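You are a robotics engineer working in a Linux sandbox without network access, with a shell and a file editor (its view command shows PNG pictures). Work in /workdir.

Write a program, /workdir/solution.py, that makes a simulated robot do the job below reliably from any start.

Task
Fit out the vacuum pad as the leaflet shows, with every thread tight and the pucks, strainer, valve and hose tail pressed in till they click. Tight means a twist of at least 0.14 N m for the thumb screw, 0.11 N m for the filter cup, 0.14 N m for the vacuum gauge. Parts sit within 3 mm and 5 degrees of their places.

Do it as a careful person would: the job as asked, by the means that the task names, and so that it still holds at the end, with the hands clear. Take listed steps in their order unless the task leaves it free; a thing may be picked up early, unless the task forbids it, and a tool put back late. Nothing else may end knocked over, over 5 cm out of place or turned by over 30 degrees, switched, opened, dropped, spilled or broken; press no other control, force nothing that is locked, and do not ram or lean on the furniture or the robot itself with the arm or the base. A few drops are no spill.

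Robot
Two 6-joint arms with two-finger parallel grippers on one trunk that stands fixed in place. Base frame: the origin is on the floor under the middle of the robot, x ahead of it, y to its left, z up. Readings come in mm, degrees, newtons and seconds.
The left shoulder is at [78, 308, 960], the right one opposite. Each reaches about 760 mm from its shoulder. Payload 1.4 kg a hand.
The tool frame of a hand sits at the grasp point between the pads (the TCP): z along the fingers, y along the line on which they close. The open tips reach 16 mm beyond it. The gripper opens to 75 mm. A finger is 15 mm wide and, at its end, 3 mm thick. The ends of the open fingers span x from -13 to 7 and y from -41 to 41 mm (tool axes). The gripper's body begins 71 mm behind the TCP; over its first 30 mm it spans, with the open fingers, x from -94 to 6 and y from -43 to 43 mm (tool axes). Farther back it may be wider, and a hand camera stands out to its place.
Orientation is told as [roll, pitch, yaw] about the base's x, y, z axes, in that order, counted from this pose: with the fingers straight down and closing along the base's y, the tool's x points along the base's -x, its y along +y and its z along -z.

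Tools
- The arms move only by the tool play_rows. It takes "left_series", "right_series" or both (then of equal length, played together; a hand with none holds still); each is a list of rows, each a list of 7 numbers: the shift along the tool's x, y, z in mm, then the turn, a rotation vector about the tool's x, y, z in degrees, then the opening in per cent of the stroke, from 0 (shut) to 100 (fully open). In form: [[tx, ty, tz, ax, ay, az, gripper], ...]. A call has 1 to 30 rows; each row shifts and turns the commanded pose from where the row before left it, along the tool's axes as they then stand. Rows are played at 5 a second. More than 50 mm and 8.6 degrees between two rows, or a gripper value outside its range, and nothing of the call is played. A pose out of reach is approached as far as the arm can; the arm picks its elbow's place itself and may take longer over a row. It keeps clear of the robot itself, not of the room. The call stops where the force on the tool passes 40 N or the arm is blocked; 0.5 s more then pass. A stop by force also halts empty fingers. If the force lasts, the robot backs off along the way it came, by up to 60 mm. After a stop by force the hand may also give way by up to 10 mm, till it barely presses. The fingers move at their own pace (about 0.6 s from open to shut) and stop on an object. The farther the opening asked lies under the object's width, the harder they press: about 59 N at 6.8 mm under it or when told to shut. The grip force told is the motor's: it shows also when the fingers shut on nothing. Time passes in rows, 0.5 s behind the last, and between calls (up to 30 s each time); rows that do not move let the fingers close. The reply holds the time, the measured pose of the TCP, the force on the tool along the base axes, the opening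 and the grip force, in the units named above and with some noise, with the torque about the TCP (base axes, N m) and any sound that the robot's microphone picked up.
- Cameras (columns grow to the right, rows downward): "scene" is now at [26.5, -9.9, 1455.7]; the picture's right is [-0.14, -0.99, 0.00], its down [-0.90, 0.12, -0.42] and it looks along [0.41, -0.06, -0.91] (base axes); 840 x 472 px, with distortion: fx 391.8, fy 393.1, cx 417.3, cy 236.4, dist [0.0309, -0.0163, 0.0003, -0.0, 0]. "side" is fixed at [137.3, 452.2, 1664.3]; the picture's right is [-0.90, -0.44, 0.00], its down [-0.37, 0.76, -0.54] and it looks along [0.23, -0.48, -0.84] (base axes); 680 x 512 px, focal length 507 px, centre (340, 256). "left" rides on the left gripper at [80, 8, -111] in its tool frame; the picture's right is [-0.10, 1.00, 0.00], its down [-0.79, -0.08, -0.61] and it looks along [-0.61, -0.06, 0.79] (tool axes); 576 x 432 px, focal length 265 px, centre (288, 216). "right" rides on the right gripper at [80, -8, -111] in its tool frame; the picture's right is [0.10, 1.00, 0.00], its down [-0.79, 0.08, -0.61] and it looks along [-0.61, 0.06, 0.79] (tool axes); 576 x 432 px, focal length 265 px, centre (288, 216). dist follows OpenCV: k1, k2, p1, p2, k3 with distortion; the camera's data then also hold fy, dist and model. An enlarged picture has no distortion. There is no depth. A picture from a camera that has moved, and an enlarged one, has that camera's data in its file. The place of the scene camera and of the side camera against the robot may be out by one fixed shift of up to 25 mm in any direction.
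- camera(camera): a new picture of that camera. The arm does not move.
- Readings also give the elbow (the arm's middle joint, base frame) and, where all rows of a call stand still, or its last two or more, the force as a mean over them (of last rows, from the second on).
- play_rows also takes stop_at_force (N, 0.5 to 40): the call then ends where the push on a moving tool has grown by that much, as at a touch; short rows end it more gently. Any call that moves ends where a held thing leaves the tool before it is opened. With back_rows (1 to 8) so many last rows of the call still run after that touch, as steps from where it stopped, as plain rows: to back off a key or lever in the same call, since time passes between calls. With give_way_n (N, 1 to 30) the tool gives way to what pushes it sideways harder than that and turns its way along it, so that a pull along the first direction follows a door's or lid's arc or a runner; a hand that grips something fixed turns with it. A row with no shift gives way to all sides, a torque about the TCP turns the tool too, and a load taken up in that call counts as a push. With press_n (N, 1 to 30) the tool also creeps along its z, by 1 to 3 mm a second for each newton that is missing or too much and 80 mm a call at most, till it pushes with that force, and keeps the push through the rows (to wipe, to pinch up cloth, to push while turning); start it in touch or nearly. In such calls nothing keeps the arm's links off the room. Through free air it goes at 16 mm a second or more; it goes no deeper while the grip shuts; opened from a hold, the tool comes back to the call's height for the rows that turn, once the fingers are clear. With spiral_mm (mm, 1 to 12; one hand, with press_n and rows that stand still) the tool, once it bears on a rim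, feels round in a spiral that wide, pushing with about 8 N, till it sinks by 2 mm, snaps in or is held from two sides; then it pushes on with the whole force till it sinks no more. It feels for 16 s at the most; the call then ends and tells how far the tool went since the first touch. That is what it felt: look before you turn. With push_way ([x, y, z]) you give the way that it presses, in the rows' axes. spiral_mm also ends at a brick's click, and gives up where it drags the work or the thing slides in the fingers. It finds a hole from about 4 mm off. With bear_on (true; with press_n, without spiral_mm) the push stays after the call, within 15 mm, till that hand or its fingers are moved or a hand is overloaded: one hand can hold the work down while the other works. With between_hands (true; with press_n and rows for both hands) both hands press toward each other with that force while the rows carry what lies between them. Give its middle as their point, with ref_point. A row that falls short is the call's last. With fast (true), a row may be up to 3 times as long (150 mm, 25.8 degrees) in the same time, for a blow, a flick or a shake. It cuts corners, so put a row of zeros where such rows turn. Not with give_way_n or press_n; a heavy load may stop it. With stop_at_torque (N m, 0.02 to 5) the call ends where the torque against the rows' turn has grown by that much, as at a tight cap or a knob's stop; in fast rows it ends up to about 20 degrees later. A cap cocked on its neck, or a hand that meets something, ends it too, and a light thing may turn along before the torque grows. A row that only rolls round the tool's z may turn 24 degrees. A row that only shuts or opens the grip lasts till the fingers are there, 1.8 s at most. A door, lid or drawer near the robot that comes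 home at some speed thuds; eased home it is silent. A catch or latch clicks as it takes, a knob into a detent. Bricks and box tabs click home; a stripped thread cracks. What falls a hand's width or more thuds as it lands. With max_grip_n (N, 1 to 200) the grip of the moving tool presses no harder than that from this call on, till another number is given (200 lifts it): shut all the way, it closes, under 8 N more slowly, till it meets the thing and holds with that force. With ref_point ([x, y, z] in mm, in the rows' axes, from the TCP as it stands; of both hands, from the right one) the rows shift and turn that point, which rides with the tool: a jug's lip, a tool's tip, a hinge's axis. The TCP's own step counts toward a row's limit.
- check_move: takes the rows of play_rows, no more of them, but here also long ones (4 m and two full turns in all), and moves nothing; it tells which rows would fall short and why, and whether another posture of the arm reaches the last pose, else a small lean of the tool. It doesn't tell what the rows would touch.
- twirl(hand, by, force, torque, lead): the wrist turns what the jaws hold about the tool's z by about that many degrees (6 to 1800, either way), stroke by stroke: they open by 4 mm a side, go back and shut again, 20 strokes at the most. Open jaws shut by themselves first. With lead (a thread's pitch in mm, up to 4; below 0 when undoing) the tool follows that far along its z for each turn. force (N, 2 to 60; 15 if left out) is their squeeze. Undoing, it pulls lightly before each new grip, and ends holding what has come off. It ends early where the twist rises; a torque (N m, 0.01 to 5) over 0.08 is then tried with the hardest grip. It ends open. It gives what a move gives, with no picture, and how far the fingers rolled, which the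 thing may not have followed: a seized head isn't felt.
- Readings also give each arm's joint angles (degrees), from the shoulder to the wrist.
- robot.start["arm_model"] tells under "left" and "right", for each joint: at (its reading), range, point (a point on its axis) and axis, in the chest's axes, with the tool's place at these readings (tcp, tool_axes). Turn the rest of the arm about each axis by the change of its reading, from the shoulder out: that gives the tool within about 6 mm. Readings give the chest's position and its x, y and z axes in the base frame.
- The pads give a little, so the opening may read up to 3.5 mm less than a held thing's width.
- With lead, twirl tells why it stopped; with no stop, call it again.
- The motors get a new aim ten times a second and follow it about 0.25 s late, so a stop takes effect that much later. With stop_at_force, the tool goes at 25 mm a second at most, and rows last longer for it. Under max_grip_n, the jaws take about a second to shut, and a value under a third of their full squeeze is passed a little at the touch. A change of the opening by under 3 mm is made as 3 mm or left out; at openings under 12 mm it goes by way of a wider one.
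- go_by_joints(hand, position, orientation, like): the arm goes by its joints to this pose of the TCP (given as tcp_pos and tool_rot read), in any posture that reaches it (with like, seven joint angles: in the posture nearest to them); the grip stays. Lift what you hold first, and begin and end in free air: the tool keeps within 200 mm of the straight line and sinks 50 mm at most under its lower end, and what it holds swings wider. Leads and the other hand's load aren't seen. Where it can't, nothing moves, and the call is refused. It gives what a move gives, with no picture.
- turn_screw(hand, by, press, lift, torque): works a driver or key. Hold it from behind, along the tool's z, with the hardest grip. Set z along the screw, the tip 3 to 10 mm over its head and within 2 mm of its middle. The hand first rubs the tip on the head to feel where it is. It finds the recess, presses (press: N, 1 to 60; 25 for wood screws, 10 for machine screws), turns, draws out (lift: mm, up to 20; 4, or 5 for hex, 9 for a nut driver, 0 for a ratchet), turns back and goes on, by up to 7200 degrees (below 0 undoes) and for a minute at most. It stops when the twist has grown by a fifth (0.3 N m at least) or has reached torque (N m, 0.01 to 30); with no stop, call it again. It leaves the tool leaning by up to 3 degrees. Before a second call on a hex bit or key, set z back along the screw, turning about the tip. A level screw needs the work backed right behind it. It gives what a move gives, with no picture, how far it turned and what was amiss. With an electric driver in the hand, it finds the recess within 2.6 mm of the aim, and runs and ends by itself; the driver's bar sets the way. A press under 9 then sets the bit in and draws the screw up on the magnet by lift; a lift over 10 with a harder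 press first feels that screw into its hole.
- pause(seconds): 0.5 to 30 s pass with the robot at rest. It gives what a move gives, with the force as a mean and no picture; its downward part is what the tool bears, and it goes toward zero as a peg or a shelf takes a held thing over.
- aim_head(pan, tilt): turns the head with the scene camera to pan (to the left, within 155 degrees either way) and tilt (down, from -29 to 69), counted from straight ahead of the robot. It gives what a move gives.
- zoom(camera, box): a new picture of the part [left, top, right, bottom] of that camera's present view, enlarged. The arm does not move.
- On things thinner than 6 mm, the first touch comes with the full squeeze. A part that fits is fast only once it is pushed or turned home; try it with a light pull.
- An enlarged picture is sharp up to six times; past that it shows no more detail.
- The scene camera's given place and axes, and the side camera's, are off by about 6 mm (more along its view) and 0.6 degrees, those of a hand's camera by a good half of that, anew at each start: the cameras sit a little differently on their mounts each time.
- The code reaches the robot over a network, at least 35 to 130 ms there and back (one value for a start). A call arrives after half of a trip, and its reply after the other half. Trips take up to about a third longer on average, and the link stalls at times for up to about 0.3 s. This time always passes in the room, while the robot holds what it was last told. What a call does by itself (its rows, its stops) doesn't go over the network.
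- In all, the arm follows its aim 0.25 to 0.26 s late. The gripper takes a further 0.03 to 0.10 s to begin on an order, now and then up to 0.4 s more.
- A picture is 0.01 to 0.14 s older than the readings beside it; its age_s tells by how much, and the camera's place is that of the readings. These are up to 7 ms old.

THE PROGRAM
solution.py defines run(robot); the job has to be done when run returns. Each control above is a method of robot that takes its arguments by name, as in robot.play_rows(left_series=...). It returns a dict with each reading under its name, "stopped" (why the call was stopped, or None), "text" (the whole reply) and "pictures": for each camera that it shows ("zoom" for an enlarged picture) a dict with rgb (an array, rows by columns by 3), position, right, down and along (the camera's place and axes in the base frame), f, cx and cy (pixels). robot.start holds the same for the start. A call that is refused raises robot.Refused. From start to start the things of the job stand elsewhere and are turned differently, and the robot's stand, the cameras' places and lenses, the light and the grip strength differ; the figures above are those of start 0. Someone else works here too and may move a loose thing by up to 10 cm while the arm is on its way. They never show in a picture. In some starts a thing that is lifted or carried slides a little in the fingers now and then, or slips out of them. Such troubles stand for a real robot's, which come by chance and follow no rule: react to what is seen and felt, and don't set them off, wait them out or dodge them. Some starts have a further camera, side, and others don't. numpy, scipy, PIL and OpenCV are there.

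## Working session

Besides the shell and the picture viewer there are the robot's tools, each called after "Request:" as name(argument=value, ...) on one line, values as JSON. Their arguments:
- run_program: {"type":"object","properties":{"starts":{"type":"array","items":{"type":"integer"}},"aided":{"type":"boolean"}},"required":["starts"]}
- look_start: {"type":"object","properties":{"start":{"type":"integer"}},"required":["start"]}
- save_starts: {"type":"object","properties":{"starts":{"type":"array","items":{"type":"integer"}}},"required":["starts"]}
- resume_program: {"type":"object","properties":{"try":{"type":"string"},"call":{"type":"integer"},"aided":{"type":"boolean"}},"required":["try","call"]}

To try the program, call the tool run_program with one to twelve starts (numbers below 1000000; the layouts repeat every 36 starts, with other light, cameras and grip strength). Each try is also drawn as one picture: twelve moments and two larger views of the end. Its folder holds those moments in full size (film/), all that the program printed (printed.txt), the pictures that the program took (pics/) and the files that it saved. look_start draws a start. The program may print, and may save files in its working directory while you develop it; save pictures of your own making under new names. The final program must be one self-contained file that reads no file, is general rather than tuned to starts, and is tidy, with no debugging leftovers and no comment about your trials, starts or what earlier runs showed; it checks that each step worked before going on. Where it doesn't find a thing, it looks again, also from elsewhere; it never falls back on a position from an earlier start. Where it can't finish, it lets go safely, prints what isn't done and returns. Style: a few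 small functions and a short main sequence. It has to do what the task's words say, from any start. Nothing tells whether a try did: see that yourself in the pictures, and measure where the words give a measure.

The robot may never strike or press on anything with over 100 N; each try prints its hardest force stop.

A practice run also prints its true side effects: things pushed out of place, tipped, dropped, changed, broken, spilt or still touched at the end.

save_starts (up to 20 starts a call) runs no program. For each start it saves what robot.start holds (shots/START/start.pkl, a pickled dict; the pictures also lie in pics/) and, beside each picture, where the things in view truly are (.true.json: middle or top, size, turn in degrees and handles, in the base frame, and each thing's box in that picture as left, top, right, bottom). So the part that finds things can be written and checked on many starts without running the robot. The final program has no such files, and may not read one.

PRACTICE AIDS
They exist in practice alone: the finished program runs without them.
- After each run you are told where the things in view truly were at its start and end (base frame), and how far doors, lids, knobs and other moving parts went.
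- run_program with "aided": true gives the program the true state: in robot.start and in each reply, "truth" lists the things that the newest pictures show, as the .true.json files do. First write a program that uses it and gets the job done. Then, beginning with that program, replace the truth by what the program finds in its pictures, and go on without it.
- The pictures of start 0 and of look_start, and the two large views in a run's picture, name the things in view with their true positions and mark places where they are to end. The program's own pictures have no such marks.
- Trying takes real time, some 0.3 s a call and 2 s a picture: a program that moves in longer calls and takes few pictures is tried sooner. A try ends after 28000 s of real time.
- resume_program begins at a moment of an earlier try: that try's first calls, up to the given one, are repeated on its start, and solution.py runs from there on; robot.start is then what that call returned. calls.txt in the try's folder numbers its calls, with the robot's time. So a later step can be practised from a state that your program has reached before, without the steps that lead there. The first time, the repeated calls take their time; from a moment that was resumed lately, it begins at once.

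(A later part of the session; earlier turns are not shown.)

```bash
cd /workdir; cat src/h_skills.py
```

```text
# ---------------------------------------------------------------- taking and laying down

SQUEEZE = {"cup": 24, "cartridge": 30}  # newtons; all else takes the full grip
LEEWAY = 3  # by how much a grip may have turned out deeper than planned


def one_grip(hand):
    """The grip that a hand has on its part."""
    return Grips(inv(hand.hold)[None], np.array([hand.width]), np.zeros(1))


def take(bench, thing, route):
    """Pick up a loose part in a way that suits its route; returns the hand."""
    grasp = route.grasp(thing, bench.relief(thing), bench.random)
    bench.inspect(grasp.hand if grasp else bench.nearest_hand(thing.middle()), thing)
    for _ in range(4):
        grasp = route.grasp(thing, bench.relief(thing), bench.random)
        if not grasp:
            raise Trouble(f"no way to take the {thing.kind}")
        hand, before = grasp.hand, thing.T
        note("take", thing.kind, hand.name, grasp.cost, "tilt", angle_between(grasp.tool[:3, 2], -Z), grasp.width, grasp.opening)  # DEBUG
        bench.use(hand)
        hand.travel(hover(grasp.tool), bench.relief(), min(grasp.opening, 75))
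        view = hand.look(thing.middle(), thing.shape.radius + 15)
        seen = locate(view, thing.kind, thing.T[None], 10, bench.around(hand, thing), (3, 3, 0.8, 1.5, 1.5, 3), 1)
        shot("hover", view, [seen], others=hand.fingers())  # DEBUG
        bench.confirm(thing, seen)
        tool = thing.T @ inv(before) @ grasp.tool
        if norm(gap(grasp.tool, tool)[:3]) < 5:
            break
    hand.line(hover(tool, 14))
    hand.settle(tool)
    missed = gap(tool, hand.pose())
    width = hand.grip(0, SQUEEZE.get(thing.kind, 200)) if norm(missed[:3]) < 4 else 0
    note(" grip", width, missed)  # DEBUG
    if not -4 < width - grasp.width < 2:
        hand.grip(min(grasp.opening, 75))
        hand.line(hover(tool))
        raise Trouble(f"the fingers missed the {thing.kind}")
    hand.held, hand.width, hand.source = thing, grasp.width, hand.pose()
    hand.hold = inv(tool @ step(missed * [1, 0, 1, 0, 1, 0])) @ thing.T
    lift(hand)
    if "strip" in thing.kind:
        tell_side(hand, (width + hand.reading("grip_width")) / 2)
    bench.sight_held(hand, hand.look(thing.middle(), thing.shape.radius + 10))
    return hand


def lift(hand):
    """Raise the held part, or leave it where it is if a thread holds it there."""
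    here = hand.pose()
    hand.line(hover(here, 14), 7)
    note(" lifted", (hand.pose() - here)[2, 3], hand.reading("ft_force"))  # DEBUG
    if hand.held.kind in SLIP_GRIP and (hand.pose() - here)[2, 3] < 4:
        hand.line(here, 7)
        raise Trouble(f"the {let_go(hand).kind} is stuck")
    hand.line(hover(here), 12)


def tell_side(hand, width):
    """A strip is a millimetre higher than wide, so the fingers' width tells which of its faces they hold."""
    note(" strip width", width, hand.width)  # DEBUG
    if abs(hand.hold[1, 1]) < 0.95 and abs(hand.hold[1, 2]) < 0.95:
        return
    hand.width = 13 if width > 11.2 else 12
    if (hand.width == 13) != (abs(hand.hold[1, 2]) > 0.7):
        hand.hold = hand.hold @ turn(X, 90)
        hand.held.T = hand.pose() @ hand.hold


def let_go(hand):
    """Open the fingers a little and draw back."""
    here, thing = hand.pose(), hand.held
    hand.follow([here], rest=0)
    hand.held = None
    hand.grip(hand.width + 8)
    hand.line(hover(here, 12), 8, rest=0)
    hand.line(hover(here))
    return thing


def set_down(bench, hand, route):
    """Lay the held part on the spot from which its route goes on best."""
    costs, stop = route.by_stop(hand, one_grip(hand))
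    tool, rest = stop(0) if np.isfinite(costs[0]) else (pose(2 * Z) @ hand.source, hand.source @ hand.hold)
    note("set down", costs[0], tool[:3, 3], "tilt", angle_between(tool[:3, 2], -Z), angle_between((tool @ hand.hold)[:3, 2], Z))  # DEBUG
    hand.travel(hover(tool), route.relief)
    hand.line(hover(tool, 8))
    hand.settle(tool)
    let_go(hand).T = rest


def fetch(bench, seat):
    """Get a part into a hand such that the hand can bring it to the seat; returns the hand."""
    kind = seat.kind
    for _ in range(5):
        things = [thing for thing in bench.loose if thing.kind == kind]
        if not things:
            raise Trouble(f"no {kind} is to be seen")
        things = [thing for thing in things if norm(thing.middle() - seat.pose(bench)[:3, 3]) < 25 + thing.shape.radius / 2] or things
        if len(things) > 1:
            route = bench.route(kind, seat.goal(bench))
            grasps = [route.grasp(thing, bench.relief(thing), bench.random) for thing in things]
            things = [things[np.argmin([grasp.cost if grasp else np.inf for grasp in grasps])]]
        route = bench.route(kind, seat.goal(bench), things[0])
        hand = take(bench, things[0], route)
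        straight = bench.route(kind, seat.goal(bench, LEEWAY)).straight(hand, one_grip(hand))[0][0]
        if straight < RESTAGE + 10 or straight < route.by_stop(hand, one_grip(hand))[0][0] + 3:
            return hand
        set_down(bench, hand, route)
    raise Trouble(f"no fitting grip on the {kind}")


# ---------------------------------------------------------------- fitting parts

class Seat:
    """Where a part belongs on its host, the height at which it meets its opening, and how it is put and made fast."""

    def __init__(self, kind, host, place, entry, put, fasten, yaw=0):
        self.kind, self.host, self.T = kind, host, pose(place) @ turn(Z, yaw)
        self.entry, self.put, self.fasten = entry, put, fasten
        self.ready = {"screw": 8, "cup": 10, "fence": 20}.get(kind, entry - 1.5 if entry else 5)  # the most that it stands up once put
        self.thing, self.done, self.redo = None, False, False

    def pose(self, bench):
        return bench.host(self.host).T @ self.T

    def goal(self, bench, leeway=0):
        """The pose as far down as the fingers have to bring the part."""
        return self.pose(bench) @ pose(Z * (leeway + 2))


def arrive(bench, hand, seat, start):
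    """Carry the held part to a start pose (in the seat's frame) and take aim there.

    Returns a function that gives the tool pose for any such pose, and one that tells the part's present one."""
    goal = seat.goal(bench, LEEWAY)
    costs, tool = bench.route(seat.kind, goal).straight(hand, one_grip(hand))
    spin = inv(goal) @ tool(0) @ hand.hold

    def tool_at(T):
        return seat.pose(bench) @ T @ spin @ inv(hand.hold)

    note("arrive", seat.kind, costs[0], "tilt", angle_between(tool(0)[:3, 2], -Z))  # DEBUG
    hand.travel(pose(22 * Z) @ tool_at(start), bench.relief())
    hand.line(tool_at(start))
    bench.sight_work(hand, seat.host, seat.pose(bench)[:3, 3], max(80, hand.held.shape.radius + 20))
    return tool_at, lambda: gap(seat.pose(bench), hand.pose() @ hand.hold @ inv(spin))


def peck_in(bench, hand, seat):
    """Dip the part onto its opening, each time a little elsewhere, until it sinks in."""
    tool_at, offset = arrive(bench, hand, seat, pose((seat.entry + 12) * Z))

    def dip(aim, *heights):
        hand.follow(tool_at(pose(np.outer(seat.entry + np.array(heights), Z)) @ aim))
        return offset()[:3] - seat.entry * Z

    centre, landings = np.zeros(3), [-1.1, -1.1]
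    for n in range(24):
        if n % 6 == 0:
            centre -= dip(pose(centre), 13, 13, 10, 7, 4) * [0.6, 0.6, 0]
            note("  dry", offset())  # DEBUG
            bench.sight_work(hand, seat.host, seat.pose(bench)[:3, 3], max(80, hand.held.shape.radius + 20))
        twist = np.sin(2.1 * n) * min(1, n / 6) * (seat.kind == "fence")
        aim = pose(centre + carry(turn(Z, 137.5 * n), (0.5 + n // 12 * 0.4) * np.sqrt(n % 12) * X)) @ turn(Z, twist)
        rim = sorted(landings)[-2]
        landings.append(dip(aim, 10, 10, 7, 4, 1, -2, -5)[2])
        note("  peck", aim[:2, 3] - centre[:2], offset()[:3] - seat.entry * Z, hand.reading("ft_force")[2])  # DEBUG
        if landings[-1] < rim - 1.6 and dip(aim, -7, -9)[2] < rim - 3.4:
            note("  sank", offset(), hand.reading("ft_force")[2])  # DEBUG
            hand.line(pose(-min(offset()[2] - 5, 25) * Z * (seat.kind == "cup")) @ hand.pose(), 3)
            stir(hand, (0, 2, 4, 5, 2, 0) if seat.fasten is screw_home else (0,))
            note("  down", offset(), hand.reading("ft_force")[2])  # DEBUG
            return
    raise Trouble(f"the {seat.kind} does not find its hole")


def stir(hand, radii):
    """Circle with the held part under a light push, so that it drops as deep as it will."""
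    centre = hand.pose()
    for radius in radii:
        centre[2, 3] = hand.pose()[2, 3] - 1
        hand.follow(pose(radius * SPINS[::3 if radius else 12, :3, 0]) @ centre, -2.5 * Z, rest=0)
        note("   stir", hand.pose()[:3, 3] - centre[:3, 3], hand.reading("ft_force")[2])  # DEBUG


def slide_in(bench, hand, seat):
    """Set the manifold on the pad's board and slide its nipple into the plate."""
    tool_at, offset = arrive(bench, hand, seat, pose([0, -18, 14]))
    inward = seat.pose(bench)[:3, 1]
    for n in range(10):
        aside = 0.7 * (n // 2) * (-1) ** (n // 2)
        hand.settle(tool_at(pose([aside, -15, 1])))
        hand.line(tool_at(pose([aside, -15, 0])), push=-1.5 * Z)
        hand.line(tool_at(pose([aside, 0, 0])), 2, push=1.5 * inward - 1.5 * Z, rest=2)
        note("  slide", offset())  # DEBUG
        if offset()[1] > -8:
            hand.line(tool_at(pose(Y)), 2, push=4.5 * inward - 1.5 * Z, rest=3)
            note("  slide", offset())  # DEBUG
            return
    raise Trouble("the manifold's nipple does not find its hole")


def lay_in(bench, hand, seat):
    """Dip a corner of the strip into the groove, slide it against an end and a side, and lay it flat.

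    Heights count from where it comes to rest on the plate's rim, to which the seat's y points."""
    tool_at, offset = arrive(bench, hand, seat, pose(20 * Z))
    axes, place, slope = seat.pose(bench)[:3, :3], seat.pose(bench)[:3, 3], 3 if seat.kind == "long strip" else 7
    ways = np.where(np.array([(tool_at(np.eye(4))[:3, 3] - place) @ axes[:, 0], (arm_base(hand.side) - place) @ axes[:, 1], 1]) < 0, -1, 1)

    def stance(x, y, z, roll=0, pitch=0):
        corner = SHAPES[seat.kind].corners.max(0) * ways * [1, 1, -1]
        return tool_at(pose([x, y, z + level] * ways) @ about(corner, turn(Y, ways[0] * pitch) @ turn(X, -ways[1] * roll)))

    def ease_to(push, *where):
        hand.line(stance(*where), 1.5, 2, push=axes @ (push * ways * [1, 1, -1]), rest=2)
        note("  lay", where, np.append(offset()[:3] * ways - level * Z, offset()[3:]), hand.reading("ft_force"))  # DEBUG
        return offset()[:3] * ways - level * Z

    for _ in range(4):
        level = 0
        hand.settle(stance(0, 0, 19))
        bench.sight_work(hand, seat.host, place, 100)
        hand.line(stance(0, 14.5 * ways[1], 16), 6)
        level = np.clip(ease_to((0, 0, 3), 0, 14.5 * ways[1], 4)[2] - 5, -2.5, 4)
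        hand.line(stance(0, 14.5 * ways[1], 16), 6, rest=0)
        hand.settle(stance(-4, -3, 7, 16, slope))
        ease_to((0, 0, 1), -4, -3, 1.5, 16, slope)
        if ease_to((2, 0, 1), 0.5, -3, 1.5, 16, slope)[0] < 5:
            ease_to((1.5, 0, 2), 0.5, -3, 1.5, 16)
            ease_to((0.5, 1.5, 2), 0.5, 0.5, 0.5, 16)
            ease_to((0, 1.5, 2.5), 0.5, 0.5, 0)
            for x, y in (-1, 0), (0, -1), (1, 0), (0, 1):
                ease_to((1.5 * x, 1.5 * y, 3), x, y, 0)
            if ease_to((0, 0, 4), 0, 0, 0)[2] < 2.5:
                return
        hand.line(pose(18 * Z) @ hand.pose(), 5)
        ways[0] *= -1
    raise Trouble(f"the {seat.kind} does not go into the groove")


def adopt(bench, seat, thing):
    """Count a loose part as standing on the seat."""
    bench.loose.remove(thing)
    bench.fitted.append(thing)
    seat.thing = thing


def unseat(bench, seat, reason):
    """Count the part on a seat as loose again, to be put anew."""
    bench.fitted.remove(seat.thing)
    bench.loose.append(seat.thing)
    seat.thing, seat.redo = None, True
    raise Trouble(f"the {seat.kind} {reason}")


def behold(bench, hand, seat):
    """Look whether the part stands on its seat; returns how far it is off (mm, degrees)."""
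    thing, kind = seat.thing, seat.kind
    for again in False, True:
        if again or angle_between(carry(hand.pose(), hand.mount[:3, 3]) - thing.middle(), Z) > 50:
            bench.visit(hand, thing)
        view = bench.sight_work(hand, seat.host, thing.middle(), max(70, thing.shape.radius + 20))
        others, place = bench.around(hand, thing), seat.pose(bench)
        if kind in ROUND:
            seen = locate(view, kind, place @ pose(np.outer(np.arange(0, 13, 2), Z)), 0.5, others, (0.4, 0.4, 4, 1.5, 1.5, 1))
        else:
            seen = locate(view, kind, place @ pose(np.outer([0, 5, 10], Z)[:3 if kind == "fence" else 1]), 3, others, (2, 1.5), 1)
        off = gap(place, seen.T)
        note("measure", kind, seen.quality, off)  # DEBUG
        shot("measure", view, [seen], others=others, crop=(thing.middle(), thing.shape.radius + 20))  # DEBUG
        thing.T = seen.T
        if seen.quality > 0.44 and norm(off[:2]) < 4.5 and off[2] < seat.ready:
            return off
    unseat(bench, seat, "is not on its seat")


def fingertip(bench, points, relief, slant=30):
    """The best hand and tool poses to have the shut fingertips at these points, in one attitude; or None."""
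    leans = turn(np.array(list(itertools.product(range(-slant, slant + 1, 10), repeat=2))) @ [X, Y])
    attitude = (leans[:, None] @ SPINS).reshape(-1, 4, 4) @ pose(axes=DOWN)
    tips = carry(attitude, np.array([[6, 3, 16], [6, -3, 16], [-6, 3, 16], [-6, -3, 16]]))
    weights = np.exp(-tips[..., 2:] + tips[..., 2:].min(1, keepdims=True))
    lowest = (tips * weights).sum(1) / weights.sum(1) * [1, 1, 0] + tips[..., 2:].min(1) * Z
    tools = pose(np.array(points)[:, None] - lowest) @ attitude
    costs = np.array([sum(tool_costs(hand, pose(2 * Z) @ row, [0], relief) for row in tools) for hand in bench.hands])
    costs += 6 * np.array([[hand.parked] for hand in bench.hands]) + bench.random.uniform(0, 0.5, costs.shape)
    which, best = np.unravel_index(costs.argmin(), costs.shape)
    if not np.isfinite(costs.min()):
        raise Trouble("no way to get the fingertips there")
    return bench.hands[which], tools[:, best]


def poke(bench, seat, spots, force):
    """Press on spots (in the seat's frame), up to the force or to a click; returns by how much each lies higher."""
    place, before = seat.pose(bench), bench.pad.T
    hand, tools = fingertip(bench, carry(place, np.array(spots)), bench.relief(seat.thing))
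    bench.use(hand)
    hand.travel(pose(35 * Z) @ tools[0], bench.relief(), 0)
    bench.sight_work(hand, seat.host, place[:3, 3], max(80, seat.thing.shape.radius + 20))
    rise, rises = np.clip(gap(seat.pose(bench), seat.thing.T)[2], 0, 12), []

    def press(push):
        hand.follow([pose((hand.pose() - tool)[2, 3] * Z) @ tool], -push * Z, rest=2)
        note("  poke", push, hand.reading("ft_force"), hand.pose()[:3, 3] - tool[:3, 3])  # DEBUG

    for tool in bench.pad.T @ inv(before) @ tools:
        hand.line(pose((rise + 22) * Z) @ tool, rest=0)
        hand.settle(pose((rise + 6) * Z) @ tool)
        hand.line(pose((rise - 3) * Z) @ tool, 1.5)
        for push in np.linspace(0, force, int(force / 4) + 1)[1:]:
            if not bench.link.clicked:
                press(push)
        press(4)
        rises.append((hand.pose() - tool)[2, 3])
        hand.line(pose((rise + 22) * Z) @ tool, rest=0)
    hand.line(pose(35 * Z) @ tool)
    hand.grip(50)
    note("stands", seat.kind, np.array(rises))  # DEBUG
    return np.array(rises)


def top_spots(seat):
    """Where to press on a part: its middle, or both ends of a long one."""
    length, _, top = seat.thing.shape.corners.max(0)
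    return [(0, 0, top)] if seat.kind in ROUND else [(length - 15, 0, top), (15 - length, 0, top)]


def rest_home(bench, seat):
    off = gap(seat.pose(bench), seat.thing.T)
    if norm(off[:3]) > 2.6 or norm(off[3:]) > 3:
        unseat(bench, seat, "does not lie right")


def click_home(bench, seat):
    for _ in range(3):
        if not bench.link.clicked:
            poke(bench, seat, top_spots(seat), 33)
    if not bench.link.clicked:
        unseat(bench, seat, "does not click home")


def press_home(bench, seat):
    for _ in range(2):
        if abs(poke(bench, seat, top_spots(seat), 20)).max() < 3.2:
            return
    unseat(bench, seat, "does not go down")


def bed_home(bench, seat):
    """Press on both ends of a strip, and tell their heights against the plate beside it."""
    for _ in range(2):
        first, plate, last = poke(bench, seat, np.insert(top_spots(seat), 1, (0, -20, -1.5), 0), 8)
        if max(first, last) - plate < 2.6:
            return
    unseat(bench, seat, "does not go down")


SLIP_GRIP = {"screw": 45, "gauge": 24, "cup": 24}  # newtons, at which the fingers slip before the thread suffers
TIGHT = 0.24  # N m, as read with the wrist's friction in it


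def turning_range(bench, seat):
    """The hand that can turn a seated part the farthest in one stroke, and its tool poses for that stroke."""
    (height, width), best = ROUND[seat.kind][0], (0, None, None)
    relief, top = bench.relief(seat.thing), seat.thing.shape.corners[:, 2].max()
    tools = seat.pose(bench) @ turn(Z, np.arange(0, -720, -10)) @ pose((top - 9 + 16) * Z, DOWN)
    for hand in bench.hands:
        q, margin = hand.reach(tools)
        fine = (margin > 3) & (hand.reach(hover(tools, 30))[1] > 1) & (relief.room(tools, hand_skin(width, width + 8)) > 1)
        for first in range(36):
            count = np.argmin(np.append(fine[first:first + 21], False))
            score = count + margin[first:first + count + 1].min().clip(0, 20) / 10 - 3 * hand.parked
            if count > 3 and score > best[0]:
                best = score, hand, tools[first:first + count]
    if best[1] is None:
        raise Trouble(f"no room to turn the {seat.kind}")
    return best[1:]


def twist(bench, seat, way, most):
    """Turn the part in (way 1) or out (way -1) by up to so many degrees; returns how far, whether it got tight, and the hand."""
    hand, tools = turning_range(bench, seat)
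    width, before = ROUND[seat.kind][0][1], bench.pad.T
    bench.use(hand)
    hand.travel(hover(tools[::way][0], 30), bench.relief(), width + 9)
    rise = behold(bench, hand, seat)[2]
    tools = pose(rise / 2 * Z) @ bench.pad.T @ inv(before) @ tools[::way]
    hand.settle(tools[0])
    hand.width, span, tight, turned = width, 10 * (len(tools) - 1), 0, 0
    short = about(seat.pose(bench)[:3, 3], turn(Z, -np.arange(1, min(span, 50), 6))) @ tools[0]
    note("strokes", hand.name, span, way)  # DEBUG
    while turned < most and tight < 2:
        reached = norm(gap(hand.pose(), tools)[:, 3:], axis=1).argmin()
        hand.play([hand.aim], [width + 9])
        hand.follow(np.vstack([tools[reached::-2], tools[:1]]), fast=True)
        hand.grip(0, SLIP_GRIP[seat.kind] * (1 if way > 0 else 1.4))
        hand.follow(short if tight else tools[::2], -2.5 * Z * (way > 0), rest=0, fast=True)
        turned += 0 if tight else span
        tight = tight + 1 if way > 0 and hand.reading("ft_torque")[2] > TIGHT else 0
        note("  stroke", bench.link.reply["time"], hand.reading("grip_width"), gap(tools[0], hand.pose()), hand.reading("ft_torque")[2], tight)  # DEBUG
    let_go(hand)
    return turned, tight == 2, hand


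def screw_home(bench, seat):
    """Turn the part in till it is tight, and out again if it got tight before it was down."""
    turned, tight, hand = twist(bench, seat, 1, 3200)
    if not tight:
        unseat(bench, seat, "does not get tight")
    if behold(bench, hand, seat)[2] > 2.2 and turned < 800:
        twist(bench, seat, -1, turned + 200)
        raise Trouble(f"the {seat.kind} got tight before it was down")


def draw_near(bench):
    """Pull the pad by its rim toward the robot, as far as the table's edge allows, so that the arms reach all of it."""
    corners = carry(bench.pad.T, bench.pad.shape.corners)
    pull = min(bench.pad.T[0, 3] - 360, corners[:, 0].min() - (bench.centre[0] - TABLE_EDGE - 45))
    if pull < 20:
        return
    rims = bench.pad.T @ pose([[-85.5, -25, 0], [85.5, -25, 0], [7, -70.7, 0], [7, 70.7, 0]]) @ turn(Z, [90, 90, 0, 0])
    tools = rims[rims[:, 0, 3].argmin()] @ HALF_TURNS[:2, None] @ turn(Y, np.arange(-20, 21, 10)) @ pose(12.5 * Z, DOWN)
    tools, relief = tools.reshape(-1, 4, 4), bench.relief()
    costs = np.array([tool_costs(hand, pose(8 * Z) @ tools, [17], relief) for hand in bench.hands])
    which, best = np.unravel_index(costs.argmin(), costs.shape)
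    hand, grip = bench.hands[which], inv(bench.pad.T) @ tools[best]
    bench.use(hand)
    hand.travel(hover(tools[best], 25), relief, 17)
    bench.sight_work(hand, "pad", tools[best][:3, 3], 100)
    hand.settle(hover(bench.pad.T @ grip, 7))
    hand.line(bench.pad.T @ grip, 2, push=-2 * Z)
    width, here = hand.grip(0, 40), hand.pose()
    if width > 4:
        hand.line(pose(-pull * X) @ here, 6, push=-10 * X)
    note("drag", pull, width, hand.pose()[:3, 3] - here[:3, 3])  # DEBUG
    bench.move_work(pose((hand.pose()[:3, 3] - here[:3, 3]) * [1, 1, 0]))
    hand.width = 9
    let_go(hand)
```

```bash
cd /workdir; cat src/a_geometry.py src/e_arm.py src/f_plan.py
```

```text
import collections
import functools
import itertools
import re

import cv2
import numpy as np
from numpy.linalg import inv, norm
from scipy.linalg import block_diag
from scipy.optimize import least_squares
from scipy.spatial import ConvexHull
from scipy.spatial.transform import Rotation


class Trouble(Exception):
    """A step did not go as planned."""


def note(*words):  # DEBUG
    print(*[round(float(w), 2) if isinstance(w, (float, np.floating)) else w for w in words], file=LOG[0], flush=True)  # DEBUG
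LOG = [None]; PROBE = [lambda *a: None]  # DEBUG
def shot(*args, **options): SHOT[0](*args, **options)  # DEBUG
SHOT = [lambda *args, **options: None]  # DEBUG
# ---------------------------------------------------------------- geometry (mm, degrees)

X, Y, Z = np.eye(3)
DOWN = np.diag([-1.0, 1, -1])


def unit(v):
    return v / np.maximum(norm(v, axis=-1, keepdims=True), 1e-9)


def pose(place=(0, 0, 0), axes=np.eye(3)):
    """Homogeneous transforms from places and rotation matrices; both may be stacks."""
    place = np.asarray(place, float)
    T = np.zeros(np.broadcast_shapes(place.shape[:-1], axes.shape[:-2]) + (4, 4))
    T[..., :3, :3], T[..., :3, 3], T[..., 3, 3] = axes, place, 1
    return T


def turn(axis, angle=1.0):
    """Rotation by angle * |axis| degrees about the axis."""
    vector = np.asarray(angle, float)[..., None] * axis
    axes = Rotation.from_rotvec(vector.reshape(-1, 3), degrees=True).as_matrix()
    return pose(axes=axes.reshape(vector.shape + (3,)))


def rotvec(T):
    return Rotation.from_matrix(T[..., :3, :3]).as_rotvec(degrees=True)


def step(v):
    """The transform of a shift v[:3] and a rotation vector v[3:]."""
    return pose(v[:3]) @ turn(v[3:])


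def gap(A, B):
    """The step that leads from pose A to pose B, in the axes of A."""
    D = inv(A) @ B
    return np.concatenate([D[..., :3, 3], rotvec(D)], -1)


def carry(T, points):
    return points @ np.swapaxes(T[..., :3, :3], -1, -2) + (T[..., None, :3, 3] if T.ndim > 2 else T[:3, 3])


def angle_between(a, b):
    return np.degrees(np.arccos(np.clip((unit(a) * unit(b)).sum(-1), -1, 1)))


def swing(a, b):
    """The shortest rotation that lays direction a on direction b."""
    return turn(unit(np.cross(a, b) + 1e-7 * np.cross(a, [0.6, 0.8, 0.1])), angle_between(a, b))


def about(point, T):
    """T applied about a point instead of the origin."""
    return pose(point) @ T @ pose(-np.asarray(point, float))


def ease(share):
    return (1 - np.cos(np.pi * share)) / 2


# ---------------------------------------------------------------- arm kinematics

SIDES = {"left": -1, "right": 1}
SHOULDER, UPPER, FORE, CRANK, WRIST, TOOL = 20, 264, 245, 60, 74, np.array([44, 0, 166.4])
LOWEST, HIGHEST = np.array([-148, -88, 22, -88, 2, -118]), np.array([173, 118, 175, 88, 178, 118])


def arm_base(side):
    return np.array([60.0, -300 * side, 960])


def forward(side, q):
    """Tool poses for joint angles q[..., 6]."""
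    q = np.moveaxis(q, -1, 0)
    return (pose(arm_base(side)) @ turn(Z, side * q[0]) @ pose(SHOULDER * X) @ turn(Y, q[1]) @ pose(UPPER * Z)
            @ turn(Y, q[2]) @ pose([-CRANK, 0, FORE]) @ turn(Y, q[3]) @ pose(WRIST * Z)
            @ turn(X, side * (q[4] - 90)) @ turn(Z, side * q[5]) @ pose(TOOL))


def inverse(side, T, offsets=0):
    """Elbow-up joint angles for tool poses, and their margin to the joint limits (below 0: out of reach)."""
    wrist = T[..., :3, 3] - T[..., :3, :3] @ TOOL - arm_base(side)
    heading = np.arctan2(wrist[..., 1], wrist[..., 0])
    M = (turn(Z, -np.degrees(heading)) @ T)[..., :3, :3]
    pitch = np.arctan2(M[..., 0, 2], M[..., 2, 2]) % (2 * np.pi)
    out = np.hypot(wrist[..., 0], wrist[..., 1]) - SHOULDER - WRIST * np.sin(pitch)
    up, fore = wrist[..., 2] - WRIST * np.cos(pitch), np.hypot(FORE, CRANK)
    stretch = (out ** 2 + up ** 2 - UPPER ** 2 - fore ** 2) / (2 * UPPER * fore)
    bend = np.arccos(np.clip(stretch, -1, 1))
    lean = np.arctan2(out, up) - np.arctan2(fore * np.sin(bend), UPPER + fore * np.cos(bend))
    elbow = bend + np.arctan2(CRANK, FORE)
    q = np.degrees(np.stack([side * heading, lean, elbow, pitch - lean - elbow,
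                             np.pi / 2 - side * np.arcsin(np.clip(M[..., 1, 2], -1, 1)),
                             side * np.arctan2(M[..., 1, 0], M[..., 1, 1])], -1)) - offsets
    return q, np.minimum(q - LOWEST, HIGHEST - q).min(-1) - 100 * np.maximum(stretch - 1, 0)


# ---------------------------------------------------------------- the arms

# joint offsets, displacement of the base, displacement of the camera, sag under gravity
ERROR_SIZES = np.array([3, 3, 3, 3, 3, 5] + [8, 8, 8, 0.8, 0.8, 0.8] + [3, 3, 4, 0.4, 0.4, 0.4] + [0.6] * 4)
LAGS = np.outer([-1, 1], [0.2, 0.7, 0.6, 0.42, 0.4, 0.42])  # degrees by which each joint trails, going down and going up
STIFFNESS = np.array([80, 80, 80, 10, 10, 10])  # N m per radian


class Link:
    """The robot, with its latest readings."""

    def __init__(self, robot):
        self.robot, self.reply = robot, robot.start
        self.clicked = False  # whether a part was heard to snap in, and not to pop out again

    def call(self, control, **arguments):
        try:
            reply = getattr(self.robot, control)(**arguments)
        except self.robot.Refused as refusal:
            raise Trouble(f"{control} was refused: {refusal}") from refusal
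        if "left_tcp_pos" in reply:
            self.reply = reply
            self.clicked = ("snap" in reply["text"] or self.clicked) and not re.search(r"\bpop\b", reply["text"])
            for line in reply["text"].split("\n"):  # DEBUG
                if "heard" in line: note("   <<", line)  # DEBUG
        return reply

    def zoom(self, camera, middle, width, size):
        """An enlarged picture about a pixel, kept within a picture of that size."""
        extent = np.minimum(np.rint(width * size / size[0]), size)
        corner = np.rint(np.clip(middle - extent / 2, 0, size - extent))
        return self.call("zoom", camera=camera, box=[int(k) for k in (*corner, *(corner + extent))])["pictures"]["zoom"]


class Hand:
    """One arm, with a model of how its true pose differs from its readings."""

    def __init__(self, link, name):
        self.link, self.name, self.side = link, name, SIDES[name]
        self.forget()
        self.white, self.opening = np.full(3, 200.0), 75.0
        self.lags = LAGS.copy()
        self.wanted = self.way = np.zeros(6)  # the joint angles that the last move was to end at, and their way there
        self.aim, self.parked = self.read_pose(), False
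        self.held = self.hold = self.width = None  # the thing in the fingers, its pose in the tool's frame, its width
        self.source = None  # the tool's pose as it took that thing
        self.lens = view_of(link.robot.start["pictures"][name])
        s = self.side
        axes = np.array([[0.0973 * s, -0.7875, -0.6086], [0.9952, 0.0768 * s, 0.0597 * s], [0, -0.6116, 0.7912]])
        self.mount = pose([80.5, -8 * s, -111], Rotation.from_matrix(axes).as_matrix())

    def forget(self):
        self.errors, self.sightings = np.zeros(len(ERROR_SIZES)), []

    def reading(self, what):
        return self.link.reply[f"{self.name}_{what}"]

    def joints(self):
        return np.delete(self.reading("joint angles"), 2)

    def read_pose(self):
        axes = Rotation.from_euler("xyz", self.reading("tool_rot"), degrees=True).as_matrix()
        return pose(self.reading("tcp_pos"), axes @ DOWN)

    def truly(self, read, errors=None):
        """The true tool pose for a pose as read."""
        errors = self.errors if errors is None else errors
        q = inverse(self.side, read)[0]
        upper, fore, hand = np.moveaxis(np.sin(np.radians(np.cumsum(q[..., 1:4], -1))), -1, 0)
        zero, (a, b, c, d) = 0 * upper, errors[18:]
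        sag = np.stack([zero, a * (upper + 0.6 * fore), b * fore, c * hand, d * np.cos(np.radians(q[..., 4])), zero], -1)
        return self.base(errors) @ forward(self.side, q + errors[:6] + sag) @ inv(forward(self.side, q)) @ read

    def base(self, errors):
        return about([430, 0, 780], step(errors[6:12]))

    def as_read(self, true):
        read = true
        for _ in range(4):
            read = read @ inv(self.truly(read)) @ true
        return read

    def reach(self, true):
        """Joint readings for true tool poses, and their margin to the limits."""
        a, b = self.errors[18:20]
        return inverse(self.side, inv(self.base(self.errors)) @ true, self.errors[:6] + [0, 1.2 * a, b, 0, 0, 0])

    def pose(self):
        return self.truly(self.read_pose())

    def camera_mount(self, errors=None):
        return self.mount @ step((self.errors if errors is None else errors)[12:18])

    def learn(self, seen):
        """Refit the error model, given the camera's true pose at the present readings."""
        self.sightings.append((self.read_pose(), seen))
        reads, cameras = (np.array(column) for column in zip(*self.sightings))

        def misfit(x):
            errors = x * ERROR_SIZES
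            apart = gap(self.truly(reads, errors) @ self.camera_mount(errors), cameras)
            return np.concatenate([(apart / [0.6, 0.6, 0.5, 0.12, 0.12, 0.12]).ravel(), x])

        self.errors = least_squares(misfit, self.errors / ERROR_SIZES, loss="soft_l1", f_scale=2, max_nfev=15).x * ERROR_SIZES

    def fingers(self):
        return [Thing("finger", self.pose() @ pose(way * self.reading("grip_width") / 2 * Y), FINGERS[way]) for way in (1, -1)]

    def look(self, point=None, half=0):
        """A view from the hand's camera, enlarged to half mm around the point if one is given."""
        C = self.pose() @ self.camera_mount()
        if point is None:
            picture = self.link.call("camera", camera=self.name)["pictures"][self.name]
        else:
            whole = View(self.lens.rgb, C, self.lens.focal, self.lens.centre)
            width = max(2 * half * whole.scale(point) * 1.4, whole.size[0] / 6)
            picture = self.link.zoom(self.name, whole.project(point), width, whole.size)
        view = view_of(picture, C)
        view.white = self.white
        return view

    def go(self, read):
        """Go to a pose (as read) by the joints, after which the commanded pose is known exactly."""
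        angles = Rotation.from_matrix(read[:3, :3] @ DOWN).as_euler("xyz", degrees=True)
        reply = self.link.call("go_by_joints", hand=self.name, position=read[:3, 3].tolist(), orientation=angles.tolist(),
                               like=np.insert(inverse(self.side, read)[0], 2, 0).tolist())
        self.aim, self.parked = self.read_pose() if reply["stopped"] else read, False

    def play(self, aims, openings=None, **options):
        """Command these poses (as read) one after the other, splitting steps that are too long for a row."""
        rows = []
        for aim, self.opening in zip(aims, [self.opening] * len(aims) if openings is None else openings):
            way = gap(self.aim, aim)
            count = int(max(norm(way[:3]) / 49, norm(way[3:]) / 8.5) / (3 if options.get("fast") else 1)) + 1
            for target in [self.aim @ step(way * (k + 1) / count) for k in range(count)]:
                row = gap(self.aim, target)
                rows.append([*row[:3].round(1), *row[3:].round(2), min(100, self.opening / 0.75)])  # as fine as the robot takes it
                self.aim, self.parked = self.aim @ step(np.array(rows[-1][:6])), False
        for start in range(0, len(rows), 30):
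            reply = self.link.call("play_rows", **{f"{self.name}_series": np.array(rows[start:start + 30]).tolist()}, **options)
            if reply["stopped"]:
                self.aim = self.read_pose()
                break
        if self.held is not None:
            self.held.T = self.pose() @ self.hold
        if reply["stopped"]:
            raise Trouble(reply["stopped"])

    def lead(self, poses, push=(0, 0, 0)):
        """Commands for true poses that lead each joint by its friction and by what it gives under the push (N)."""
        reads = self.as_read(poses)
        q = inverse(self.side, reads)[0]
        motion = np.diff(np.vstack([self.joints(), q]), axis=0)
        for k in range(1, len(q)):
            motion[k] += 0.6 * motion[k - 1]
        tips = forward(self.side, q[:, None] + np.vstack([np.zeros(6), np.eye(6) * 0.01]))[..., :3, 3]
        levers = (tips[:, 1:] - tips[:, :1]) / np.radians(0.01) / 1000
        weight = WEIGHTS.get(self.held.kind, 0) if self.held else 0
        way = np.clip(motion / 0.25, -1, 1)
        self.wanted, self.way = q[-1], way[-1]
        ahead = self.lags[0] + (self.lags[1] - self.lags[0]) * (1 + way) / 2
        ahead += np.degrees((levers * (push + weight * Z)[..., None, :]).sum(-1) / STIFFNESS)
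        return forward(self.side, q + ahead) @ inv(forward(self.side, q)) @ reads

    def follow(self, poses, push=(0, 0, 0), rest=1, **options):
        aims = self.lead(np.array(poses), push)
        self.play(np.concatenate([aims] + [aims[-1:]] * rest), **options)

    def line(self, target, pace=25, turning=7.5, **options):
        """Go straight to a true pose with at most pace mm and turning degrees to a row."""
        here = self.pose()
        way = gap(here, target)
        count = int(max(norm(way[:3]) / pace, norm(way[3:]) / turning)) + 1
        shares = np.arange(1, count + 1)[:, None] / count
        self.follow(here @ pose(shares * way[:3]) @ turn(shares * way[3:]), **options)

    def adapt(self):
        """After a move through free air, correct the lags by what the joints have fallen short."""
        short = self.wanted - inverse(self.side, self.read_pose())[0]
        if abs(short).max() < 1.5:
            self.lags += 0.15 * short.clip(-0.6, 0.6) * (np.outer([-1, 1], self.way) > 0.9)
            self.lags = self.lags.clip(LAGS - 0.6, LAGS + 0.6)

    def settle(self, target, tolerance=1.5):
        """Come down on a true pose from just above it, and again if the joints' friction leaves the tool off it."""
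        aim, blocked = target, 0
        for _ in range(4):
            self.line(hover(aim, 10), 12, rest=0)
            self.line(aim, 3)
            left = (target - self.pose())[:3, 3]
            note("  settle", left)  # DEBUG
            if left[2] < -3.5:
                blocked += 1
            else:
                self.adapt()
                aim = pose(0.4 * left) @ aim
            if norm(left) < tolerance or blocked == 2:
                break

    def grip(self, opening, force=200):
        """Open or shut the fingers; returns how wide they then are."""
        self.play([self.aim], [opening], max_grip_n=force)
        return self.reading("grip_width")

    def travel(self, target, relief, opening=None):
        """Swing to a true pose along the joints, raised as far as the things on the way call for."""
        ends = inverse(self.side, np.array([self.read_pose(), self.as_read(target)]))[0]
        points = hand_skin(self.opening)
        if self.held:
            points = np.vstack([points, carry(self.hold, self.held.shape.skin)])

        def raised(shares, angles):
            q = ends[0] + np.outer(shares, ends[1] - ends[0]) + np.outer(angles, [0, -1, 0, 1, 0, 0])
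            return forward(self.side, np.clip(q, LOWEST + 2, HIGHEST - 2))

        for angle in range(0, 40, 2):
            placed = carry(self.truly(raised(np.linspace(0, 1, 50), [angle])), points)
            if (placed[..., 2] - relief.under(placed)[..., -1]).min() > 10:
                break
        across = int(2 + (abs(ends[1] - ends[0]) / [8, 8, 8, 13, 13, 15]).max())
        ramp = ease(np.arange(1, angle // 3 + 2) / (angle // 3 + 1)) * angle if angle else []
        shares = [0] * len(ramp) + [*ease(np.arange(1, across + 1) / across)] + [1] * len(ramp)
        angles = [*ramp] + [angle] * across + [angle - a for a in ramp]
        self.opening = self.opening if opening is None else opening
        self.follow(self.truly(raised(shares, angles)), fast=True)
        before = self.read_pose()  # DEBUG
        self.go(self.aim)
        if norm(gap(before, self.read_pose())[:3]) > 2.5: note("anchor", self.name, gap(before, self.read_pose()))  # DEBUG
        if norm(gap(self.read_pose(), self.aim)[:3]) > 25:
            raise Trouble(f"the {self.name} arm did not get to its aim")
        self.adapt()

    def park(self, relief=None):
        """Move out of the head camera's view."""
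        place = pose([150, -480 * self.side, 1000], DOWN)
        if not self.parked:
            if relief:
                self.travel(self.truly(place), relief)
            else:
                self.go(place)
            self.parked = True


# ---------------------------------------------------------------- choosing grasps

HOVER = 45  # how far above a grasp the hand arrives and leaves
RESTAGE = 10  # the cost of setting a part down to take it anew, on the scale of the costs below
ROOM_COSTS = np.array([np.inf, 9, 5, 2.5, 1, 0])
SPINS, HALF_TURNS = turn(Z, np.arange(0, 360, 15)), turn(np.vstack([np.zeros(3), Z, X, Y]), 180)
ROUND = {  # heights and widths at which the fingers may close on the round parts, the best first
    "puck": [(4, 20), (-6, 6)], "strainer": [(4, 19), (-5, 11)], "screw": [(26, 22), (8, 13)], "gauge": [(21, 42)],
    "hose tail": [(7, 15), (25, 8.4)], "valve": [(23, 20), (8, 16)], "cartridge": [(17, 18)], "cup": [(28, 36)],
}
Grasp = collections.namedtuple("Grasp", "cost hand tool width opening")
Grips = collections.namedtuple("Grips", "T width cost")  # tool poses in a part's frame


def symmetries(kind):
    if kind == "cartridge":
        return np.vstack([SPINS, SPINS @ about(12 * Z, turn(X, 180))])
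    return SPINS if kind in ROUND else HALF_TURNS[:{"manifold": 1, "fence": 2}.get(kind, 4)]


def waists(kind):
    """Where the fingers may close on a part: a frame whose y is their way, the width, a cost, the pitches about y."""
    shape, around, above = SHAPES[kind], np.arange(-180, 180, 10), np.arange(-50, 51, 10)
    if kind in ROUND:
        return ([(pose(height * Z), width, rank, around) for rank, (height, width) in enumerate(ROUND[kind])]
                + [(T, np.ptp(shape.corners[:, 2]), 5, [90]) for T in pose(shape.middle) @ turn(X, [90, -90])])
    if kind == "manifold":
        return [(pose([x, 0, 18]) @ T, 36, abs(x) / 15, above) for x in (-32, -20, 18, 30) for T in HALF_TURNS[:2]]
    if kind == "fence":
        return [(pose([x, 0, 27]), 16, abs(x) / 20, above) for x in range(-50, 51, 25)]
    places = shape.radius * np.array([-0.6, -0.3, 0, 0.3, 0.6])
    return [(pose(x * X) @ turn(X, roll) @ pose(3.5 * Z), width, abs(x) / 15, above)
            for x in places for roll, width in ((0, 12), (90, 13))]


@functools.cache
def grips_for(kind):
    """The grips on a part in which the fingers touch nothing of it but the waist."""
    found, profile = [], np.array(FINGER[::-1]).T
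    for (frame, width, cost, pitches), (depth, risk), aside in itertools.product(
            waists(kind), ((2, 3), (4, 1), (7, 0.2), (11, 0)), (-3, 0, 3)):
        for T in frame @ turn(Y, pitches) @ pose(axes=DOWN) @ pose([aside, 0, depth - 16]):
            x, y, z = carry(inv(T), SHAPES[kind].skin).T
            if not ((z < 18) & (x < 8) & (x > np.interp(z, *profile[:2]) - 2) & (abs(y) > width / 2 + 0.5)).any():
                found.append((T, width, cost + risk + abs(aside) / 3))
    return Grips(*map(np.array, zip(*found)))


def hover(tools, height=HOVER):
    """Tool poses drawn back upward in the plane of the fingers."""
    across = tools[..., :3, 1]
    return pose(height * unit(Z - across * across[..., 2:])) @ tools


def tool_costs(hand, tools, widths, relief):
    """How awkward each tool pose is with the fingers at these widths; infinite where it can't be taken."""
    margin = np.minimum(hand.reach(tools)[1], hand.reach(hover(tools))[1] + 2)
    points, fine = hand_skin(*widths), np.flatnonzero(margin > 1)
    fine = fine[relief.room(tools[fine], points[ConvexHull(points).vertices[::2]]) > 0]
    costs = np.full(len(tools), np.inf)
    costs[fine] = ROOM_COSTS[relief.room(tools[fine], points)] + 14 / (margin[fine] + 1)
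    return costs + (angle_between(tools[:, :3, 2], -Z) / 25) ** 2


def ways(hand, kind, grips, places, relief, slack, slant=0.36):
    """For each place of a part and each grip, the cost and the tool pose of the best way to have it there.

    The fingers open by slack, and their way may be out of level by slant."""
    held = symmetries(kind)[:, None] @ grips.T
    rise = np.tensordot(places[:, 2, :3], held[..., :3, 1:3], (1, 2))
    place, spin, grip = np.nonzero((abs(rise[..., 0]) < slant) & (rise[..., 1] < -0.3) & np.isfinite(grips.cost))
    costs = np.full(rise.shape[:3], np.inf)
    for width in np.unique(grips.width[grip]):
        index = tuple(column[grips.width[grip] == width] for column in (place, spin, grip))
        tools = places[index[0]] @ held[index[1:]]
        costs[index] = tool_costs(hand, tools, (width, width + slack), relief) + 8 * abs(tools[:, 2, 1])
    return costs.min(1), lambda place, grip: places[place] @ held[costs[place, :, grip].argmin(), grip]


def levelled(thing):
    """A part's pose; a round one is spun about its axis until its y is level."""
    if thing.kind not in ROUND:
        return thing.T
    x, y, z = thing.T[:3, 2]
    return pose(thing.T[:3, 3]) @ turn(Z, np.degrees(np.arctan2(y, x))) @ turn(Y, np.degrees(np.arccos(min(z, 1))))


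def lay_downs(kind):
    """Ways to set a part down: its attitude as the fingers open, the one it comes to rest in, and how far that is."""
    if "strip" in kind:
        return [(turn(X, roll), np.eye(4), abs(roll)) for roll in (0, 30, -30)]
    if kind not in ROUND:
        return [(np.eye(4), np.eye(4), 0)]
    rests = PARTS[kind].rests + [0] * (kind in ("cartridge", "cup"))
    return [(turn(Y, tilt), turn(Y, rest), abs(tilt - rest)) for rest in rests for tilt in {0, rest, rest + 12}]


class Route:
    """The ways of a part to its goal, straight or by way of a free spot where it is taken anew."""

    def __init__(self, hands, kind, goal, relief, spots):
        self.hands, self.kind, self.goal, self.relief, self.spots = hands, kind, goal, relief, spots

    def straight(self, hand, grips):
        """For each grip the cost of ending at the goal, and a function that gives the tool pose there."""
        if self.goal is None:
            return np.full(len(grips.T), np.inf), None
        costs, tool = ways(hand, self.kind, grips, self.goal[None], self.relief, 7, 0.1)
        slant = angle_between(grips.T[:, :3, 2], -Z)
        grazing = angle_between(grips.T[:, :3, :3] @ hand.mount[:3, 3], Z) * (self.kind not in ("cartridge", "long strip", "short strip"))
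        costs = costs[0] + (np.minimum(slant, 180 - slant) / 22) ** 2 + (np.maximum(grazing - 60, 0) / 12) ** 2
        return costs, lambda grip: tool(0, grip)

    def stops(self):
        """Poses in which the part may be set down, those it then rests in, and the cost of going on from there."""
        shape, grips, downs, rests, costs = SHAPES[self.kind], grips_for(self.kind), [], [], []
        moves = (pose(self.spots)[:, None] @ turn(Z, np.arange(0, 360, 30))).reshape(-1, 4, 4)
        for *attitude, fall in lay_downs(self.kind):
            down, rest = (moves @ pose(-carry(T, shape.middle) * [1, 1, 0] - carry(T, shape.corners)[:, 2].min() * Z) @ T
                          for T in attitude)
            ground = self.relief.under(carry(rest, shape.skin)) - moves[:, None, 2, 3:]
            flat = (ground[..., -1].max(1) < 2) & ((ground[..., 0] > -2).mean(1) > 0.8)
            downs.append(pose(Z) @ down[flat]), rests.append(rest[flat]), costs.append(np.full(flat.sum(), fall / 6))
        downs, rests, costs = map(np.concatenate, (downs, rests, costs))
        unique, index = np.unique(rests.round(3), axis=0, return_inverse=True)
        onward = 3 * RESTAGE + angle_between(unique[:, :3, 2], Z) / 8 + norm(abs(unique[:, :2, 3]) - [370, 300], axis=1) / 40
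        for hand in self.hands:
            ending = grips.cost + self.straight(hand, grips)[0]
            best = np.argsort(ending)[:90]
            wanted = Grips(grips.T[best], grips.width[best], ending[best])
            onward = np.minimum(onward, (ways(hand, self.kind, wanted, unique, self.relief, 12)[0] + wanted.cost).min(1))
        return downs, rests, RESTAGE + costs + onward[index.ravel()]

    def by_stop(self, hand, grips):
        """For each grip the cost of the way by a stop, and a function that gives the tool pose and the rest there."""
        downs, rests, onward = self.stops
        costs, tool = ways(hand, self.kind, grips, downs, self.relief, 7, 0.9 if "strip" in self.kind else 0.36)
        costs = costs + onward[:, None]
        return costs.min(0, initial=np.inf), lambda grip: (tool(costs[:, grip].argmin(), grip), rests[costs[:, grip].argmin()])

    def grasp(self, thing, relief, random):
        """The best way to take a part up: its cost, the hand, the tool pose, the width and the opening; or None."""
        grips, place, starts = grips_for(self.kind), levelled(thing)[None], []
        for hand, slack in itertools.product(self.hands, (16, 7)):
            costs, tool = ways(hand, self.kind, grips, place, relief, slack)
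            starts.append((hand, slack, costs[0] + grips.cost + 20 / slack + random.uniform(0, 0.6, len(grips.T)), tool))
        onward = {hand: self.straight(hand, grips)[0] for hand in self.hands}
        least = {hand: np.min([costs for other, _, costs, _ in starts if other is hand], 0) for hand in self.hands}
        direct = min((least[hand] + onward[hand]).min() for hand in self.hands)
        for hand in self.hands:
            if least[hand].min() + RESTAGE + 8 < direct:
                best = np.argsort(least[hand] + 100 * np.maximum(least[hand] - least[hand].min() - 14, 0))[:120]
                wanted = Grips(grips.T[best], grips.width[best], least[hand][best])
                onward[hand][best] = np.minimum(onward[hand][best], self.by_stop(hand, wanted)[0])
        hand, slack, costs, tool = min(starts, key=lambda start: (start[2] + onward[start[0]]).min())
        grip = (costs + onward[hand]).argmin()
        cost, width = costs[grip] + onward[hand][grip], grips.width[grip]
        return Grasp(cost, hand, tool(0, grip), width, width + slack) if np.isfinite(cost) else None
```

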